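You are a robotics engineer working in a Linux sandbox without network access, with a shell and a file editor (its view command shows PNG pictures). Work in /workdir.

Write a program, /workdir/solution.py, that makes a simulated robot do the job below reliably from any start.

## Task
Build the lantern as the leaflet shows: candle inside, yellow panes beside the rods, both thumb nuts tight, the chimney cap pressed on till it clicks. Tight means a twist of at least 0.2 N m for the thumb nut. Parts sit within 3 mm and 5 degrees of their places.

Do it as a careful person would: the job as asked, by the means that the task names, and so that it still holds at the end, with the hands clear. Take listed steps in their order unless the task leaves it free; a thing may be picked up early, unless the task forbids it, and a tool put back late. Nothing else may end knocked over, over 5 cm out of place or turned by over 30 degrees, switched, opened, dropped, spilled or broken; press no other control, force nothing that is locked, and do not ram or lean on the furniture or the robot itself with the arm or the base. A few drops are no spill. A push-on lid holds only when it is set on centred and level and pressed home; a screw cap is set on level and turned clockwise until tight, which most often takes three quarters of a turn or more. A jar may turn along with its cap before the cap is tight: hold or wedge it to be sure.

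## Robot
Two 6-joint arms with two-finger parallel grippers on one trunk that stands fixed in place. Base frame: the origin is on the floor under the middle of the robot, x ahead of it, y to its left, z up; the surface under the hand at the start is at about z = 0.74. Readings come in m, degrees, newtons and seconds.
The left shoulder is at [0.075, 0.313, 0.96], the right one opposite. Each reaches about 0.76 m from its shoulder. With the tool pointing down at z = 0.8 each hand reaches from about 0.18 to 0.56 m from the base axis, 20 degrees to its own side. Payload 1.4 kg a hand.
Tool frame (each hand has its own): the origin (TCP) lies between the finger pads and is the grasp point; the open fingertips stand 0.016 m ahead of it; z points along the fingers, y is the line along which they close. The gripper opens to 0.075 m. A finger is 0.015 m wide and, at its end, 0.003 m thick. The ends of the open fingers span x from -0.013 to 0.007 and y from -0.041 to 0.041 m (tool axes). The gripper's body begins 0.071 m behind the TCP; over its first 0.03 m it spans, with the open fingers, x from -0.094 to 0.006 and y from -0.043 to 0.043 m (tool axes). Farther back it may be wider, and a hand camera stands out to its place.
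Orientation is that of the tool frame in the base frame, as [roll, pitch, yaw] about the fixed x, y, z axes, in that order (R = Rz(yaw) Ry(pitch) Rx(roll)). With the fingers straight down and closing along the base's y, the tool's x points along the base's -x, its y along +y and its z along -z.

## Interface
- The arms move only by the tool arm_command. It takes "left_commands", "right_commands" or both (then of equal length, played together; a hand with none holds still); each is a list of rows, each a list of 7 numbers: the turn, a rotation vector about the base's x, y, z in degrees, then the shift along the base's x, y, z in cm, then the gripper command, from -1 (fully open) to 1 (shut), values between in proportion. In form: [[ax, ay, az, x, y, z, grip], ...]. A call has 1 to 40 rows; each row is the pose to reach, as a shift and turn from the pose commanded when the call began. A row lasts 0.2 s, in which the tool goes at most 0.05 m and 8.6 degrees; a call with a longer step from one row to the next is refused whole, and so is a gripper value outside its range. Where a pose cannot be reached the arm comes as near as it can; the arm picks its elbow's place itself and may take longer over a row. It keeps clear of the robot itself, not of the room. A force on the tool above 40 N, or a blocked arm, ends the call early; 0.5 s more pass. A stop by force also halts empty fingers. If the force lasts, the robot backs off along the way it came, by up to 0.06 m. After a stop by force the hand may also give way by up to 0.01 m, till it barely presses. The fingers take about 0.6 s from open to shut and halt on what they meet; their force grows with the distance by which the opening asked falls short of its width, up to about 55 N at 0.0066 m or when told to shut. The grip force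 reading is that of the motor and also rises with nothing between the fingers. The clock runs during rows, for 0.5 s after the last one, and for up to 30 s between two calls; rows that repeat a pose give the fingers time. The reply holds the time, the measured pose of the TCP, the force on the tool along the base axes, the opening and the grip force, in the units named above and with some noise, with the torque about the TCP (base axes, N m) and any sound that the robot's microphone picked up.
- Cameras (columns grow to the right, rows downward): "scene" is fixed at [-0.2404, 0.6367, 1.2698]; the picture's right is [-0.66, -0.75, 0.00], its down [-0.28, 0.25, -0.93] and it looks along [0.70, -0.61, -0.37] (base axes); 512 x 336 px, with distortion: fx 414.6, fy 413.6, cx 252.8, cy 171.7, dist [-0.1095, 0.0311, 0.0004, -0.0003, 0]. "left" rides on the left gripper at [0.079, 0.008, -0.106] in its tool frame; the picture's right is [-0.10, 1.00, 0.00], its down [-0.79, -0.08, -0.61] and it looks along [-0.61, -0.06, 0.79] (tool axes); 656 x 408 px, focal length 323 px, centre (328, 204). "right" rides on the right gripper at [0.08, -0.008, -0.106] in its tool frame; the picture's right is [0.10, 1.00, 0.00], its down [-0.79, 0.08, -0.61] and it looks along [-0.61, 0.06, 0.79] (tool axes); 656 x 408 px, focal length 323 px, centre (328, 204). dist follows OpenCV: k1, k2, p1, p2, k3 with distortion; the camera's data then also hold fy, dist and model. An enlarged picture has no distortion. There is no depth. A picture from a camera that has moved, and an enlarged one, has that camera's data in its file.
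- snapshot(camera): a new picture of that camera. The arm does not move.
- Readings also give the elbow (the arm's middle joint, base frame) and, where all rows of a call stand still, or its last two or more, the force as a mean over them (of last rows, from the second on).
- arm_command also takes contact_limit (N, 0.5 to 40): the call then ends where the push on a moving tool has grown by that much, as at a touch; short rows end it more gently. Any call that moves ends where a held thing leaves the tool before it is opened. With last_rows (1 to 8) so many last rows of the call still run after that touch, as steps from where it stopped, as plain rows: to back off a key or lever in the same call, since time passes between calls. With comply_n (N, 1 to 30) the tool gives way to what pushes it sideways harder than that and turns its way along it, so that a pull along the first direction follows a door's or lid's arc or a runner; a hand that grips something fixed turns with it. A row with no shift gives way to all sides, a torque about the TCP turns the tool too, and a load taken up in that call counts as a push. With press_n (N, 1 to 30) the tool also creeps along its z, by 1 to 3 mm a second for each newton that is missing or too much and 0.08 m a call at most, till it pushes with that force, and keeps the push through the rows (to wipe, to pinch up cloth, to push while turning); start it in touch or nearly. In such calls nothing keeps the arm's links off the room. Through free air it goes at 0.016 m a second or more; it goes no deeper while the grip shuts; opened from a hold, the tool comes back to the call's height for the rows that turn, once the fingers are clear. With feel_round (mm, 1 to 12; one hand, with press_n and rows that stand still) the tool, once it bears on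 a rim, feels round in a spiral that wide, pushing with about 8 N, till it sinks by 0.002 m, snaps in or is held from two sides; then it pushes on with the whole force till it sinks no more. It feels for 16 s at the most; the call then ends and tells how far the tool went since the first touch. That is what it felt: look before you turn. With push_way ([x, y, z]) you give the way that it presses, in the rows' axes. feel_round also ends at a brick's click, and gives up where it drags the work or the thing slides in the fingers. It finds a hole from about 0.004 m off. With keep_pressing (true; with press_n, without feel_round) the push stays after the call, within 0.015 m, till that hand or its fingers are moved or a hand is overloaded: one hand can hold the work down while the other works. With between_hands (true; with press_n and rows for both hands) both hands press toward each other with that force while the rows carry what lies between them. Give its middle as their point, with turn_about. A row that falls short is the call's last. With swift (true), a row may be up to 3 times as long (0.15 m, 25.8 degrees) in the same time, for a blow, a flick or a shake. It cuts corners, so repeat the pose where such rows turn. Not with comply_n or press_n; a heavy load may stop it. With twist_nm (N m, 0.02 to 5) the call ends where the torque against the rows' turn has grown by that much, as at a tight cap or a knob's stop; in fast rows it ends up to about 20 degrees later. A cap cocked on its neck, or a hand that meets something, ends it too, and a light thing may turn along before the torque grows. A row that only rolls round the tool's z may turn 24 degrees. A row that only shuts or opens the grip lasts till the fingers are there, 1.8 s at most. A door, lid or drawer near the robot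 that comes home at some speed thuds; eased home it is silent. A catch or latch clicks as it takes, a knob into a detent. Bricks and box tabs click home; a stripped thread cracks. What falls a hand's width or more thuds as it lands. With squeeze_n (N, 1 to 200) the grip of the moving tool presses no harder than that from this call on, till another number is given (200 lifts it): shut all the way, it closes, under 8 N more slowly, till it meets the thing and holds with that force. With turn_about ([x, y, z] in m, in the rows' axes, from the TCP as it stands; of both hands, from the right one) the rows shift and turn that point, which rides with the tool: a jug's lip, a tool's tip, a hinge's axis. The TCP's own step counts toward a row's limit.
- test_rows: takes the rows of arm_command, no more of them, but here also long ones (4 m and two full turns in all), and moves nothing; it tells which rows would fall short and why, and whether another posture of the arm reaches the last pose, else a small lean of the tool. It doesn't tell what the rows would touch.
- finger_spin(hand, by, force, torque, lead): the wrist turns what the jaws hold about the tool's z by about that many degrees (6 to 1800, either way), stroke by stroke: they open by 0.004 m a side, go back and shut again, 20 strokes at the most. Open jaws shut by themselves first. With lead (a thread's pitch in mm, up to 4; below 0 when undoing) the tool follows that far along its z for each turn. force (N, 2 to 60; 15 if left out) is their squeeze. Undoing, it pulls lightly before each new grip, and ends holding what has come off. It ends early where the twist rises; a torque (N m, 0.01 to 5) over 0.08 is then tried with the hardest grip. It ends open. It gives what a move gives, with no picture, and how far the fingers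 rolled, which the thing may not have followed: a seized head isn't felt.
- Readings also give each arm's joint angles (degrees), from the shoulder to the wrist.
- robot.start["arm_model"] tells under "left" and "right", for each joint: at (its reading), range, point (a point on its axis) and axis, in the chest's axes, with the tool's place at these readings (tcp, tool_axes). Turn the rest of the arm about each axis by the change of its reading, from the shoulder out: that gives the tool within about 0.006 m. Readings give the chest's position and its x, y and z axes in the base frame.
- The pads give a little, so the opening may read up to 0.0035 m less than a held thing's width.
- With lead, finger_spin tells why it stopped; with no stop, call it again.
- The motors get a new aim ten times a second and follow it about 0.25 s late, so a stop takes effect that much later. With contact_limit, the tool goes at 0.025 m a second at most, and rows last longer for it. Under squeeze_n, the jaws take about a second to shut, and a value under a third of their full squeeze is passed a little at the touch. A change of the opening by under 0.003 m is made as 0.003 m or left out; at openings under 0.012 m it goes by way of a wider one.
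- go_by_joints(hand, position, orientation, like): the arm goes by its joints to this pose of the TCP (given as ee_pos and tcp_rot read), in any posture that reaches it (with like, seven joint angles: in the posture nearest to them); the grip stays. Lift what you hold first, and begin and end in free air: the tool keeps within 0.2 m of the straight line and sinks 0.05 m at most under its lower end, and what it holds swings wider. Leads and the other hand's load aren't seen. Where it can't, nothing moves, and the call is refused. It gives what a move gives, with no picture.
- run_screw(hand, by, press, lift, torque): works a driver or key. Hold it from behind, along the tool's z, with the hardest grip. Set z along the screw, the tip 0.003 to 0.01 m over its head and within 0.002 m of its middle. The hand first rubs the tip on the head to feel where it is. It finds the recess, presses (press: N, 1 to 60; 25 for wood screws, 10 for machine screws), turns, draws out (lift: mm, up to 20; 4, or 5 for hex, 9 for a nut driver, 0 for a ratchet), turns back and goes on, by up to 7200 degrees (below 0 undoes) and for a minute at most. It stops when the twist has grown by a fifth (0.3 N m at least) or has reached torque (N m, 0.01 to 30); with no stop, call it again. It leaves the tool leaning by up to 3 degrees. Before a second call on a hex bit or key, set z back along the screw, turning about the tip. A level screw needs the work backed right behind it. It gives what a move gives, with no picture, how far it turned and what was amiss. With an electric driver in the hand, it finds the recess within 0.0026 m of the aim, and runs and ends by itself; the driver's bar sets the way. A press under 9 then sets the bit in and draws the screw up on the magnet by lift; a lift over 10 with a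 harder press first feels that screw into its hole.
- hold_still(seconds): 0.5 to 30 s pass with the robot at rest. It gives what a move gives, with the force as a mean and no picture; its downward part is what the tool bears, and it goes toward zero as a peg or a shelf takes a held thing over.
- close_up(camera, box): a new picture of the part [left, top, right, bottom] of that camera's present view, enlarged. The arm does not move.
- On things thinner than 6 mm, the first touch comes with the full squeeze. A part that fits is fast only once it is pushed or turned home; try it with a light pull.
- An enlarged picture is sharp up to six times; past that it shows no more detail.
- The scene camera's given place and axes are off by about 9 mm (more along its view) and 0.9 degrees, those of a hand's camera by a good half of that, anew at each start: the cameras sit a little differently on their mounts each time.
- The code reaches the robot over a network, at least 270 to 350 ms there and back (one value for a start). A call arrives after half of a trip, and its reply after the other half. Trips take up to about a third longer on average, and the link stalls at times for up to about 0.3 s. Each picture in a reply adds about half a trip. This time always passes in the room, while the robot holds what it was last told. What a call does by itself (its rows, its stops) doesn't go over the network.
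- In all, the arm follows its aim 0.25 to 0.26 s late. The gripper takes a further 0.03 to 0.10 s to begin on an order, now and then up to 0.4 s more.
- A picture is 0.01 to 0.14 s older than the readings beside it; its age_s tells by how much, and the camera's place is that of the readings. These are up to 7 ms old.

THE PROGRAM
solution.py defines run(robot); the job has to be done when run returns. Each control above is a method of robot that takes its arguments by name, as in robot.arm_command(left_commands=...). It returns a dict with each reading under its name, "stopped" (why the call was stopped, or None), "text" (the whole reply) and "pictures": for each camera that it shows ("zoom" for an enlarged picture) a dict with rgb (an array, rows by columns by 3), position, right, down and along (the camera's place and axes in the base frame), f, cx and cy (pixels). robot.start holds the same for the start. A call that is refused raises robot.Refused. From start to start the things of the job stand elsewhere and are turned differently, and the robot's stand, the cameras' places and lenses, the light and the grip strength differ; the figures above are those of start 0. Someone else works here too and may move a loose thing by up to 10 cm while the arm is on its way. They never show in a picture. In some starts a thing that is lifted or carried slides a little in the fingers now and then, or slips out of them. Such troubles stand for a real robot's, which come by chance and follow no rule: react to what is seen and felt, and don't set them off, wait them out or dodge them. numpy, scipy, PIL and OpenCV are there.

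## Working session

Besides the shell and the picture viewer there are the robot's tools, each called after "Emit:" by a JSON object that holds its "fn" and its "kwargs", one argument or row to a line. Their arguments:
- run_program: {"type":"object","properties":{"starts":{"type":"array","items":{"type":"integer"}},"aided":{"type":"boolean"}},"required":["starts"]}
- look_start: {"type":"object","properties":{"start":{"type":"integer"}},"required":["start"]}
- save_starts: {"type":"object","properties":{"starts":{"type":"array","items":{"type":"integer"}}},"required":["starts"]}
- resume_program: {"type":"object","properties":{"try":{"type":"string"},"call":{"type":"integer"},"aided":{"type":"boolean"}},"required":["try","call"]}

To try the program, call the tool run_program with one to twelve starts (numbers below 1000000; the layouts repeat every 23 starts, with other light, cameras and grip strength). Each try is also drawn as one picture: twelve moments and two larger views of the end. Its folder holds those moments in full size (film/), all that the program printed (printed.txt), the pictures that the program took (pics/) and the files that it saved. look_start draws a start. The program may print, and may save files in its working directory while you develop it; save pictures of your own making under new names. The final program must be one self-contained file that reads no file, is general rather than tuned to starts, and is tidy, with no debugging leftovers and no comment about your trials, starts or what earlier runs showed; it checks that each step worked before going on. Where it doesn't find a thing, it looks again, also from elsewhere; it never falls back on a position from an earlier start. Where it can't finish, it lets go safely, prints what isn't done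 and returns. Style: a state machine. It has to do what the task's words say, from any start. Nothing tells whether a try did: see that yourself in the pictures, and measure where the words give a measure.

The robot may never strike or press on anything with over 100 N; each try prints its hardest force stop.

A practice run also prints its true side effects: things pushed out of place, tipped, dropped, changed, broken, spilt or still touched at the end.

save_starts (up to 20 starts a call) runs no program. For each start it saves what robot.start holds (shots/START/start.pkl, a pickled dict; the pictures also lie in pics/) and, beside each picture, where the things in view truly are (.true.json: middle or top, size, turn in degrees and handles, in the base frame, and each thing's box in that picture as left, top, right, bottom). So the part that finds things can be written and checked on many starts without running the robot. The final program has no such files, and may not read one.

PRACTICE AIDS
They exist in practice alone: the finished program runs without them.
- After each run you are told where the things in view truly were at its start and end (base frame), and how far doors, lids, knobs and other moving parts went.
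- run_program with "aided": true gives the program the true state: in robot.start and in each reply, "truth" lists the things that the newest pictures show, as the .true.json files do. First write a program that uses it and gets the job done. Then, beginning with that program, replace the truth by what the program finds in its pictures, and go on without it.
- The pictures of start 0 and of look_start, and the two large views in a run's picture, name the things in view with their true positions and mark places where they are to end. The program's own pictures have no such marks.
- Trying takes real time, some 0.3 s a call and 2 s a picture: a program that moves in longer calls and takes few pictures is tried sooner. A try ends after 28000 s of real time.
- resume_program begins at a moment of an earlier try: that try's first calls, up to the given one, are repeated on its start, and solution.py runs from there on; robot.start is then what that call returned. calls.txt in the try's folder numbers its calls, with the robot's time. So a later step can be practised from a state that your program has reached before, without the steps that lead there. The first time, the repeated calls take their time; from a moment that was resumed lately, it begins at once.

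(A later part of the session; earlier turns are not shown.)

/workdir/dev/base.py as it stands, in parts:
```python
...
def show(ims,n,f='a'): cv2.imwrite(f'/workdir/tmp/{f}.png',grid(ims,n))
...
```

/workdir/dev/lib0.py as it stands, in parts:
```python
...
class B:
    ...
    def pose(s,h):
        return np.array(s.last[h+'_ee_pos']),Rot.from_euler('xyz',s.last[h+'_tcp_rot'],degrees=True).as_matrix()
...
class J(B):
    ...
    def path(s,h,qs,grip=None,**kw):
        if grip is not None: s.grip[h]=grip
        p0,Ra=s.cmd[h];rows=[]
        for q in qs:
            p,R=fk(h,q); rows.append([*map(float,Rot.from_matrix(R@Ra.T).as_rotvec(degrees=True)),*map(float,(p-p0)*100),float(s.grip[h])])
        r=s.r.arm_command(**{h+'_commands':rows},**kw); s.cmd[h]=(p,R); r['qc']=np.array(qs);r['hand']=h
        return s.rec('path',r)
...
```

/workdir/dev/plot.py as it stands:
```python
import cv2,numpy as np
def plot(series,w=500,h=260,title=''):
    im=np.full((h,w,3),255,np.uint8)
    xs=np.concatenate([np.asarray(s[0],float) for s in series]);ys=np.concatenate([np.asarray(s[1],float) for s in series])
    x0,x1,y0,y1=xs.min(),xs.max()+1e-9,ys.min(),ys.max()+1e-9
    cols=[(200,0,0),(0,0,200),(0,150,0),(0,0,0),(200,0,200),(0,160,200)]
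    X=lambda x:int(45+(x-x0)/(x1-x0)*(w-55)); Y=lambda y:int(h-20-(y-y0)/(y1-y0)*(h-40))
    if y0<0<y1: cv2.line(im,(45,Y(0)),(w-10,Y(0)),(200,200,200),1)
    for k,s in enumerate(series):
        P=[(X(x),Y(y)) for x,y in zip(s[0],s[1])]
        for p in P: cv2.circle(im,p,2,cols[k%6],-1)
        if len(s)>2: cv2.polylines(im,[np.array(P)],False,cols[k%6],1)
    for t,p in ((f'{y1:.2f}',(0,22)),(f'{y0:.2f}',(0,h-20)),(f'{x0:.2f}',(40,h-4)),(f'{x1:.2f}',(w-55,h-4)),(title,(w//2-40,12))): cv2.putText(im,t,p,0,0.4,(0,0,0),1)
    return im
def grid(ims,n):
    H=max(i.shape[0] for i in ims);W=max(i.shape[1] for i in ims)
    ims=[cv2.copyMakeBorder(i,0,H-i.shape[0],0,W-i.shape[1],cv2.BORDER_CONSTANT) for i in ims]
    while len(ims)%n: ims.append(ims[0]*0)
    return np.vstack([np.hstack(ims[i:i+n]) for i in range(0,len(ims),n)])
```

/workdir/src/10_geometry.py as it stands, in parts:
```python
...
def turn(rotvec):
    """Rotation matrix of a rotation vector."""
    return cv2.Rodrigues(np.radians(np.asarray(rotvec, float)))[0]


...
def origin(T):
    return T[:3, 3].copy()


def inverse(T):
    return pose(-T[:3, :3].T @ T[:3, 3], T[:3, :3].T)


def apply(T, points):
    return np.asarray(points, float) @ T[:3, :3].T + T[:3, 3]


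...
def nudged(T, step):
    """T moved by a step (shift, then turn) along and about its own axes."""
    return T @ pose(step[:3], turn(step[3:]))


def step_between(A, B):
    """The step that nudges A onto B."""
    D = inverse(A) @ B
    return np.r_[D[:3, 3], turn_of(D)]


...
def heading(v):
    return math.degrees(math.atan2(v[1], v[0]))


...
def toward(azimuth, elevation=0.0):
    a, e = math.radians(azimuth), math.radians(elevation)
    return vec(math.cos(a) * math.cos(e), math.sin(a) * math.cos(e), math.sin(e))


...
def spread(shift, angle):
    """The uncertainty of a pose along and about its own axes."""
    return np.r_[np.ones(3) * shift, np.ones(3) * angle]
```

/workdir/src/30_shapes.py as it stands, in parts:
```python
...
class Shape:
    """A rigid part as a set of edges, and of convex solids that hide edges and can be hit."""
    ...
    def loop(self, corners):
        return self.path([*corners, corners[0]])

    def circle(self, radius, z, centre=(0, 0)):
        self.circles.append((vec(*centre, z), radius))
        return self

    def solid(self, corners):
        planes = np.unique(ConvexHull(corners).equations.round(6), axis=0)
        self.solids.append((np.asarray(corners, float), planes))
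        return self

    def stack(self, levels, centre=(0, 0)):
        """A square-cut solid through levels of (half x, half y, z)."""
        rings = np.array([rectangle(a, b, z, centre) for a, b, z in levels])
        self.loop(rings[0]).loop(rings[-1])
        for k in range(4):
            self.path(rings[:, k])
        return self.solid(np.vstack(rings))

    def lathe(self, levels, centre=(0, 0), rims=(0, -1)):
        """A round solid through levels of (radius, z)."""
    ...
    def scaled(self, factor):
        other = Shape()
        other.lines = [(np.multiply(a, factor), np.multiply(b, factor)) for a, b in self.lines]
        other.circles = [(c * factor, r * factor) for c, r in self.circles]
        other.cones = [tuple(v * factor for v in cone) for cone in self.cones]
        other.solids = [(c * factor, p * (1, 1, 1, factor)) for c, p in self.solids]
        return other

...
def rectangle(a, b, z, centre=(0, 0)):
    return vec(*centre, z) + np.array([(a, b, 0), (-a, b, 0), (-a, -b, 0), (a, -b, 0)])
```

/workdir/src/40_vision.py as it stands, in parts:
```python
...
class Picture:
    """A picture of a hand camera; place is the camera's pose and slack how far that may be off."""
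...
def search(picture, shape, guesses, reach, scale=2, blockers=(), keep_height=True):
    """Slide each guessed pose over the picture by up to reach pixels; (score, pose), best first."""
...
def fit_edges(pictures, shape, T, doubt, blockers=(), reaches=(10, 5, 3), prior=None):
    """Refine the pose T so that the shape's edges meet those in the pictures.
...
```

View /workdir/tmp/post.png

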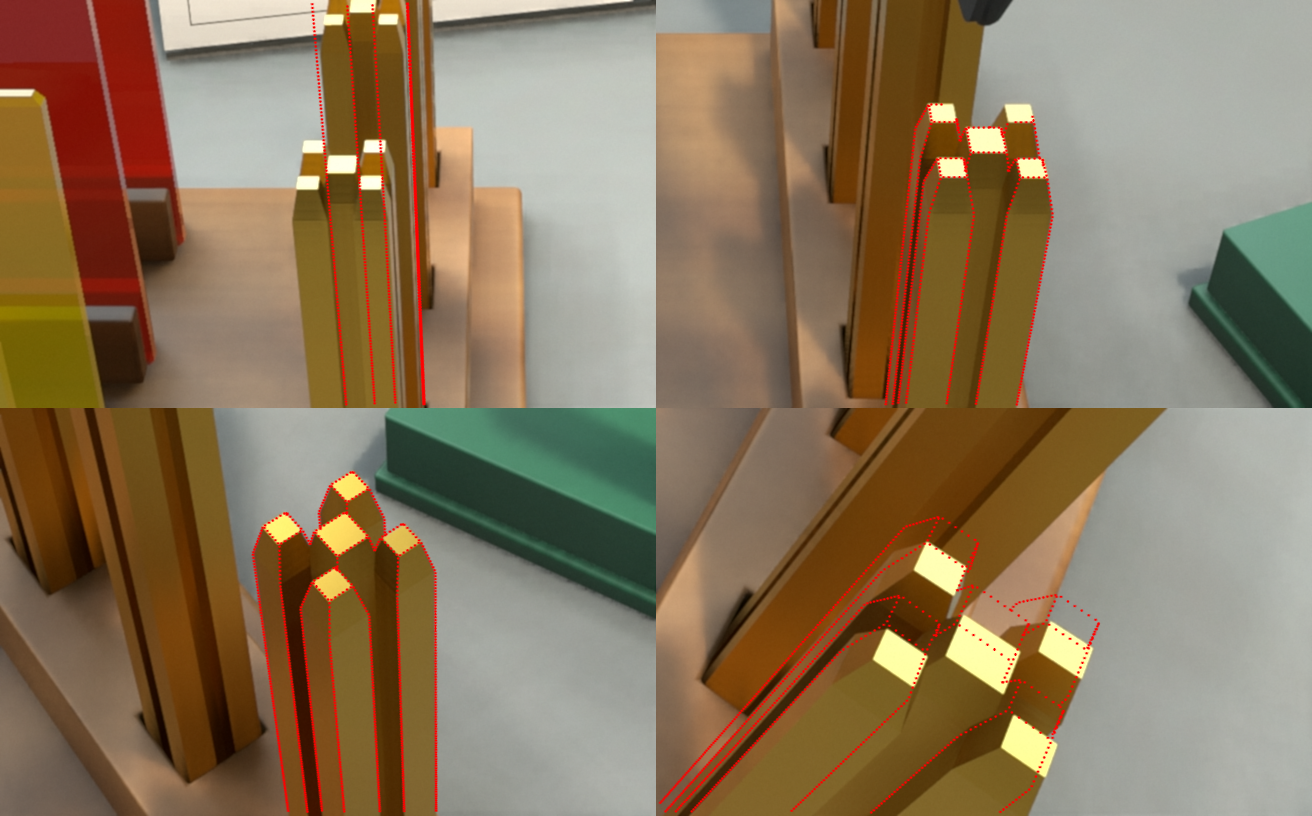

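View /workdir/tmp/rack.png

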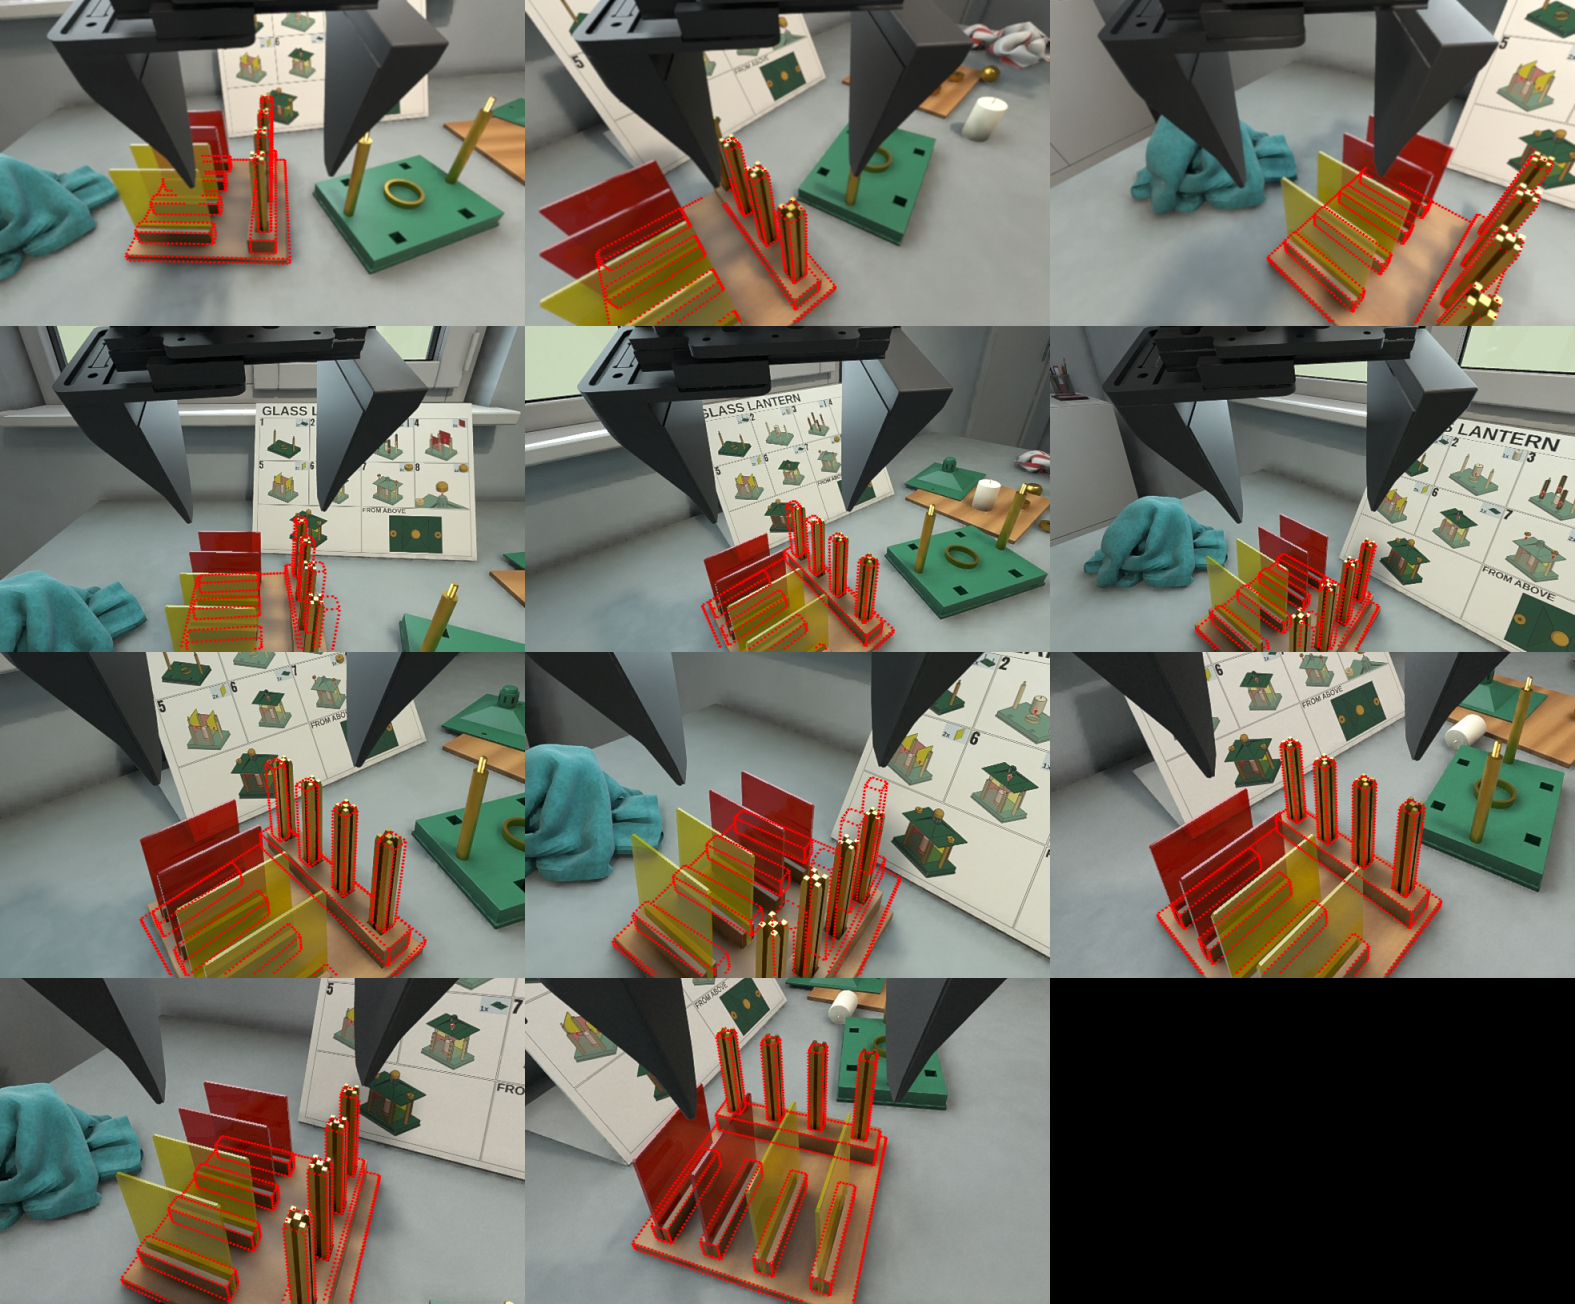

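```bash
cd /workdir
cat > src/35_parts.py <<'EOF'
# ---------------------------------------------------------------- the parts
# Each part's frame has its origin in the middle of its underside, with z up.
# The shapes are drawn in millimetres.

TABLE = 0.74
SIDES = (-1, 1)
QUARTERS = list(itertools.product(SIDES, SIDES))
RACK_ROW = (-69, -23, 23, 69)


def make_base():
    shape = Shape().stack([(94, 67, 0), (94, 67, 5)]).stack([(92, 65, 5), (92, 65, 24)])
    for i, j in QUARTERS:
        shape.loop(rectangle(7.4, 7.4, 24, (50 * i, 50 * j)))
    for i in SIDES:
        shape.lathe([(6.5, 24), (6.5, 130)], (80.1 * i, 0))
        shape.lathe([(3, 130), (3, 146)], (80.1 * i, 0), rims=(-1,))
    return shape.lathe([(23, 24), (23, 34)]).circle(19.5, 34).scaled(MM)


def make_post():
    def bar(half, taper, centre):
        tip = half - taper
        shape.stack([(tip, tip, 0), (half, half, 5), (half, half, 119), (tip, tip, 124)], centre)
    shape = Shape()
    bar(3, 0.95, (0, 0))
    for i, j in QUARTERS:
        bar(2.57, 1.08, (4.43 * i, 4.43 * j))
    return shape.scaled(MM)


def make_pane():
    shape = Shape()
    half = (45, 0), (46.5, 2), (46.5, 103), (45, 105)
    rim = [*half, *((-x, z) for x, z in half[::-1])]
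    for side in SIDES:
        shape.loop([vec(x, 1.5 * side, z) for x, z in rim])
    return shape.solid([a for a, _ in shape.lines]).scaled(MM)


def make_roof():
    shape = Shape().stack([(94, 67, 0), (94, 67, 3.4)]).stack([(48, 56.2, 3.4), (17, 17, 27.5)])
    shape.lathe([(15, 27.5), (15, 49.6)])
    shape.lathe([(11.3, 49.6), (11.3, 59), (10.3, 62)], rims=(0, 2))
    return shape.circle(4, 3.4, (80, 0)).circle(4, 3.4, (-80, 0)).scaled(MM)


def make_rack():
    shape = Shape().stack([(95, 95, 0), (95, 95, 10)])
    shape.stack([(88.3, 14, 10), (88.3, 14, 34)], (0, -66))
    for x in RACK_ROW:
        shape.stack([(7.7, 45, 10), (7.7, 45, 30)], (x, 40))
    return shape.scaled(MM)


def make_hand(opening):
    """The gripper in its tool frame; its edges are those that its own camera sees."""
    shape, half = Shape(), opening / MM / 2
    for side in SIDES:
        tip, knuckle, root, outer, heel = (
            [vec(x, side * (y + half), z) for x, y, z in corners] for corners in (
                [(-8.2, -0.2, 14), (5.5, 0, 15.2), (5.5, 2.8, 15.2), (-8.2, 2.7, 14)],
                [(5.6, 0.3, -12.2), (5.7, 7.6, -12.2), (-29, 1, -12.2), (-29, 6, -12.2)],
                [(7.7, 20, -63.9), (7.7, 4, -63.9), (-66, 2, -55), (-70, 22, -63)],
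                [(5.7, 25.2, -54)],
                [(-45.2, 1.3, -31.4)]))
        shape.path(heel + tip[:3] + knuckle[1:2] + outer).path(root[:2])
        shape.solid(tip + knuckle).solid(knuckle + outer + root)
    shape.solid(np.vstack([rectangle(51, max(43, half + 25), z, (-44, 0)) for z in (-66, -101)]))
    shape.solid(np.vstack([rectangle(34, 34, z, (-44, 0)) for z in (-101, -200)]))
    return shape.scaled(MM)


BASE, POST, PANE, ROOF, RACK = make_base(), make_post(), make_pane(), make_roof(), make_rack()
CANDLE = Shape().lathe([(17.5, 0), (19, 1.6), (19, 58.5), (18.4, 59.8)]).scaled(MM)
NUT = Shape().lathe([(12.8, 5), (12.8, 15.1)]).lathe([(7, 0), (7, 5)], rims=(0,))
NUT = NUT.circle(3.3, 15.1).scaled(MM)
CAP = Shape().lathe([(17, 0), (17, 13.1), (11, 21.9)], rims=(0, 1, 2)).scaled(MM)
BOARD = Shape().stack([(110, 110, 0), (110, 110, 10)]).scaled(MM)
EOF
cat > src/20_kinematics.py <<'EOF'
# ---------------------------------------------------------------- arm kinematics

ROOTS = {"left": vec(0.06, 0.3, 0.96), "right": vec(0.06, -0.3, 0.96)}
SHOULDER_OUT, UPPER_ARM, FOREARM, WRIST_DROP = 0.02, 0.264, vec(0.245, 0, 0.06), 0.0739
WRIST_TO_TCP = vec(0.044, 0, 0.1663)
FINGERS_DOWN = np.diag([-1.0, 1.0, -1.0])
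JOINT_LOW, JOINT_HIGH = vec(-110, -25, 30, -87, -87, -117), vec(110, 105, 150, 87, 87, 117)
JOINT_SPRING = np.radians(vec(80, 80, 80, 20, 10, 10))


def tool_axes(yaw, tilt=0.0):
    """Fingers down with the camera behind them, then tipped forward and turned to a heading."""
    return turn(Z * yaw) @ turn(-Y * tilt) @ FINGERS_DOWN


def chain(hand, q):
    """The tool's pose, and a point on and the direction of each joint's axis."""
    plane = turn(Z * q[0])
    shoulder = ROOTS[hand] + plane[:, 0] * SHOULDER_OUT
    elbow = shoulder + toward(q[0], 90 - q[1]) * UPPER_ARM
    wrist = elbow + plane @ turn(Y * (q[1] + q[2] - 90)) @ FOREARM
    pitched = plane @ turn(Y * (q[1] + q[2] + q[3] - 180))
    centre = wrist - pitched[:, 2] * WRIST_DROP
    rolled = pitched @ turn(X * q[4])
    R = rolled @ turn(Z * q[5]) @ FINGERS_DOWN
    points = np.array([ROOTS[hand], shoulder, elbow, wrist, centre, centre])
    axes = np.array([Z, plane[:, 1], plane[:, 1], plane[:, 1], pitched[:, 0], rolled[:, 2]])
    return pose(centre + R @ WRIST_TO_TCP, R), points, axes


def forward(hand, q):
    return chain(hand, q)[0]


def backward(hand, T):
    """Joint angles for a pose of the tool; out of reach, the elbow comes out straight."""
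    centre = T[:3, 3] - T[:3, :3] @ WRIST_TO_TCP - ROOTS[hand]
    bearing = heading(centre)
    M = turn(-Z * bearing) @ T[:3, :3] @ FINGERS_DOWN
    pitch = math.atan2(M[0, 2], M[2, 2])
    out = math.hypot(centre[0], centre[1]) - SHOULDER_OUT + WRIST_DROP * math.sin(pitch)
    up = centre[2] + WRIST_DROP * math.cos(pitch)
    fore = math.hypot(FOREARM[0], FOREARM[2])
    cosine = (out ** 2 + up ** 2 - UPPER_ARM ** 2 - fore ** 2) / (2 * UPPER_ARM * fore)
    bend = math.acos(max(-1, min(1, cosine)))
    lift = math.atan2(out, up) - math.atan2(fore * math.sin(bend), UPPER_ARM + fore * math.cos(bend))
    elbow = bend + math.atan2(FOREARM[2], FOREARM[0])
    rest = (lift, elbow, pitch + math.pi - lift - elbow,
            math.asin(max(-1, min(1, -M[1, 2]))), math.atan2(M[1, 0], M[1, 1]))
    return np.r_[bearing, np.degrees(rest)]


def joint_room(q):
    """How far the joints are from their nearest limit."""
    return float(np.minimum(q - JOINT_LOW, JOINT_HIGH - q).min())


def joint_torques(hand, q, force, at):
    """What a force, acting at a point given in the tool's frame, puts on the joints."""
    T, points, axes = chain(hand, q)
    return (np.cross(apply(T, at) - points, force) * axes).sum(1)
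EOF
cat > src/50_calibration.py <<'EOF'
# ---------------------------------------------------------------- self-calibration


class Calibration:
    """A Kalman filter for one arm: where its tool and camera truly are for given readings.

    Its state holds the joints' offsets, their flex under the hand's weight, the error
    of the arm's root and that of the camera's mount."""

    MEAN = np.r_[np.zeros(6), 0, 3, -4, 10, 20, 3, 0, 0, 0, 0, -1, 0, np.zeros(6)]
    DOUBT = np.r_[0.4, 1, 1, 2.5, 2.5, 2.5, 0.1, 3, 3, 6, 8, 6,
                  spread(1.5 * MM, 0.3), 4 * MM, 3 * MM, 5 * MM, 0.35, 0.35, 0.35]
    PLAY = vec(0.13, 0.08, 0.08, 0.1, 0.1, 0.1)
    HAND_CENTRE = vec(-0.04, 0, -0.12)

    def __init__(self, hand, given_mount):
        self.hand, self.given_mount = hand, given_mount

    def tool(self, q, x):
        lever = joint_torques(self.hand, q, -Z, self.HAND_CENTRE)
        root = pose(ROOTS[self.hand])
        return nudged(root, x[12:18]) @ inverse(root) @ forward(self.hand, q + x[:6] + x[6:12] * lever)

    def mount(self, x):
        return nudged(self.given_mount, x[18:24])
EOF
cd dev; cat > cal3.py <<'EOF'
from base import *
import lib0
from scipy.optimize import least_squares
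OUT=[]
for run in ('009_start1','009_start2','009_start12'):
    R=pickle.load(open(f'../tmp/cal_{run}.pkl','rb')); L=pickle.load(open(f'../runs/{run}/log.pkl','rb'))
    for h in ('left','right'):
        rows=[r for r in R if r['h']==h and r['share']>.69]
        M=rows[0]['M']; c=Calibration(h,M)
        i=[i for i,(n,r) in enumerate(L[:-8]) if n=='snap' and h in r['pictures']][-1]
        p=Picture(L[i][1]['pictures'][h],M,5e-5); sh=make_hand(L[i-1][1][h+'_opening'])
        T=search(p,sh,[pose((0,0,z)) for z in (-.008,0,.008)],36,4,keep_height=False)[0][1]
        f=fit_edges([p],sh,T,spread(.004,.35),reaches=(20,12,6,3),prior=np.eye(4)); Mf=inverse(f.pose)@M
        assert np.allclose(forward(h,rows[0]['q']),rows[0]['Tt'],atol=2e-3) and np.allclose(backward(h,rows[0]['Tt']),rows[0]['q'],atol=1e-3)
        for usef in (0,1):
            sd=c.DOUBT.copy(); sd[6:12]=[.1,20,20,30,30,30]; sd[12:18]=spread(.004,1)
            def res(x,full=False):
                E=np.array([step_between(inverse(c.tool(r['q'],x)@c.mount(x))@nudged(r['Tb'],np.r_[x[24:26],0,0,0,x[26]]),r['T'])*[1e3,1e3,1e3,1,1,1] for r in rows])
                d=step_between(c.mount(x),Mf)
                return (E,d) if full else np.r_[(E/[.7,.7,.7,.15,.15,.15]).ravel(),(x[:24]-c.MEAN)/sd,x[24:]/[4e-4,4e-4,.3],usef*d/spread(.0005,.3)]
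            o=least_squares(res,np.r_[c.MEAN,0,0,0],loss='soft_l1',x_scale=np.r_[sd,1e-3,1e-3,1]); x=o.x; E,d=res(x,True)
            if not usef: print(run,h,'finger share %.2f'%f.share,'finger-kin mount (tool axes mm)',(origin(Mf)-origin(c.mount(x)))*1e3,d[3:].round(2))
        print('   rms',E.std(0).round(2),'off',x[:6].round(1),'flex',x[7:12].round(1),'root',(x[12:18]*[1e3,1e3,1e3,1,1,1]).round(1)); OUT.append(x)
print(np.mean(OUT,0),np.std(OUT,0))
EOF
time python cal3.py
```

```text
009_start1 left finger share 0.95 finger-kin mount (tool axes mm) [-0.9348 -0.3287  3.9334] [-0.24  0.05  0.03]
   rms [0.86 1.01 0.67 0.22 0.22 0.14] off [-0.   0.9 -0.4 -0.7  1.6  0.8] flex [ 0.7 -1.7 10.4 10.3 -2.6] root [-9.2 -1.  -0.2 -0.  -1.  -0.1]
009_start1 right finger share 0.92 finger-kin mount (tool axes mm) [-0.1343 -0.1742  2.655 ] [-0.16  0.14  0.29]
   rms [1.07 4.15 5.23 0.47 0.14 0.13] off [ 0.   1.2  0.2  0.3 -0.3  0.6] flex [ 0.6  2.4  1.1 14.4  1.4] root [ 3.7 -1.2  5.6 -0.  -1.3  0.2]
009_start2 left finger share 0.97 finger-kin mount (tool axes mm) [-0.45    0.0975  0.6305] [-0.27 -0.16  0.07]
   rms [1.1  4.53 2.74 0.45 0.19 0.13] off [-0.1 -0.2 -0.2  2.4  1.2  3.3] flex [ 1.7  2.   4.5 13.3 23. ] root [ 8.7  0.8  0.3  0.  -0.6 -0.4]
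009_start2 right finger share 0.96 finger-kin mount (tool axes mm) [-0.5765 -0.5777  1.3104] [-0.46  0.15  0.29]
   rms [0.86 6.19 8.24 0.6  0.09 0.16] off [-0.   0.   0.1  4.6  0.7  2.9] flex [ 2.2  0.3  6.3 18.5 10.9] root [19.8 -0.1 -4.9 -0.  -1.5 -0.1]
009_start12 left finger share 0.95 finger-kin mount (tool axes mm) [-0.8897  2.2278  3.1548] [-0.1  -0.59  0.11]
   rms [0.93 1.05 0.73 0.23 0.4  0.15] off [-0.   1.2  1.2  1.2  1.2  1.5] flex [ 1.1 -2.9  9.8 13.2  2.4] root [ 5.1  0.2  0.9 -0.1 -1.6 -0.3]
009_start12 right finger share 0.98 finger-kin mount (tool axes mm) [-0.0149 -0.3625  1.7871] [-0.14  0.01 -0.11]
   rms [1.13 0.85 0.45 0.14 0.14 0.23] off [ 0.1  0.5  0.8 -3.2 -2.3 -2.3] flex [ 1.  -3.1  9.4 11.8  2.3] root [-14.9   0.1   3.5   0.1  -0.7   0.4]
[-0.0063  0.6157  0.2825  0.7617  0.3739  1.1448  0.      1.1995 -0.4894  6.9253 13.573   6.2278  0.0022 -0.0002  0.0009 -0.0095 -1.126  -0.0392  0.0002 -0.0025  0.0013  0.3851  0.0499  0.0926
  0.     -0.     -0.004 ] [0.0411 0.548  0.5407 2.4506 1.326  1.831  0.     0.5524 2.2221 3.3236 2.5497 8.504  0.0114 0.0007 0.0033 0.0341 0.3848 0.2722 0.0031 0.0034 0.0035 0.2199 0.1664 0.349  0.     0.     0.1478]
real	2m3.060s
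user	2m1.939s
sys	0m1.244s
```

```bash
cd /workdir/dev; cat > col1.py <<'EOF'
from base import *
def classes(rgb):
    L=np.log(cv2.GaussianBlur(rgb,(0,0),0.8).astype(np.float32)+6)
    u,v=L[...,0]-L[...,1],L[...,1]-L[...,2]
    grey=(np.abs(u)<.2)&(np.abs(v)<.2)&(L[...,1]>4.3)
    cu,cv_=np.median(u[grey]),np.median(v[grey]); u=u-cu-.03; v=v-cv_
    return dict(green=(u<-.2)&(v>.03),brass=(v-np.maximum(u,0)>.27)&(u>-.2),wood=(u>.14)&(v>.12)&(v-u<.25)&(u-v<.2),red=(u>.45)&(u-v>.35)),cu,cv_
ims=[]
for s in range(23):
    st=pickle.load(open(f'../shots/{s}/start.pkl','rb'))
    for h in ('left','right'):
        rgb=st['pictures'][h]['rgb']; c,cu,cv_=classes(rgb); print('%.2f/%.2f'%(cu,cv_),end=' ')
        if (h=='right' and s in (0,2,3,7,9,12,13,16,18,21)) or (h=='left' and s in (5,13)):
            m=np.full_like(rgb,60)
            for k,col in (('green',(0,200,0)),('brass',(0,255,255)),('wood',(40,90,160)),('red',(0,0,255))): m[c[k]]=col
            ims+=[cv2.resize(x[::-1,::-1][130:],None,fx=.6,fy=.6,interpolation=cv2.INTER_AREA) for x in (rgb[:,:,::-1],m)]
show(ims,4)
EOF
python col1.py
```

```text
-0.09/-0.01 -0.07/-0.01 -0.04/0.03 -0.03/0.04 -0.08/0.05 -0.07/0.01 -0.07/0.02 -0.02/0.03 -0.05/0.03 -0.05/0.05 -0.05/0.01 -0.07/0.01 -0.08/0.01 -0.06/0.01 -0.04/0.02 -0.06/0.01 -0.08/0.00 -0.10/0.01 -0.09/-0.01 -0.06/0.03 -0.06/0.02 -0.04/0.02 -0.06/0.01 -0.02/0.05 -0.06/0.01 -0.01/0.03 -0.07/0.01 -0.06/0.01 -0.07/0.01 -0.10/-0.01 -0.06/0.00 -0.01/0.05 -0.07/0.02 -0.04/0.04 -0.04/0.03 -0.01/0.06 -0.04/0.01 -0.07/0.01 -0.09/-0.01 -0.06/0.01 -0.09/-0.05 -0.05/0.01 -0.05/0.02 -0.11/0.01 -0.01/0.06 -0.06/0.03 
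```

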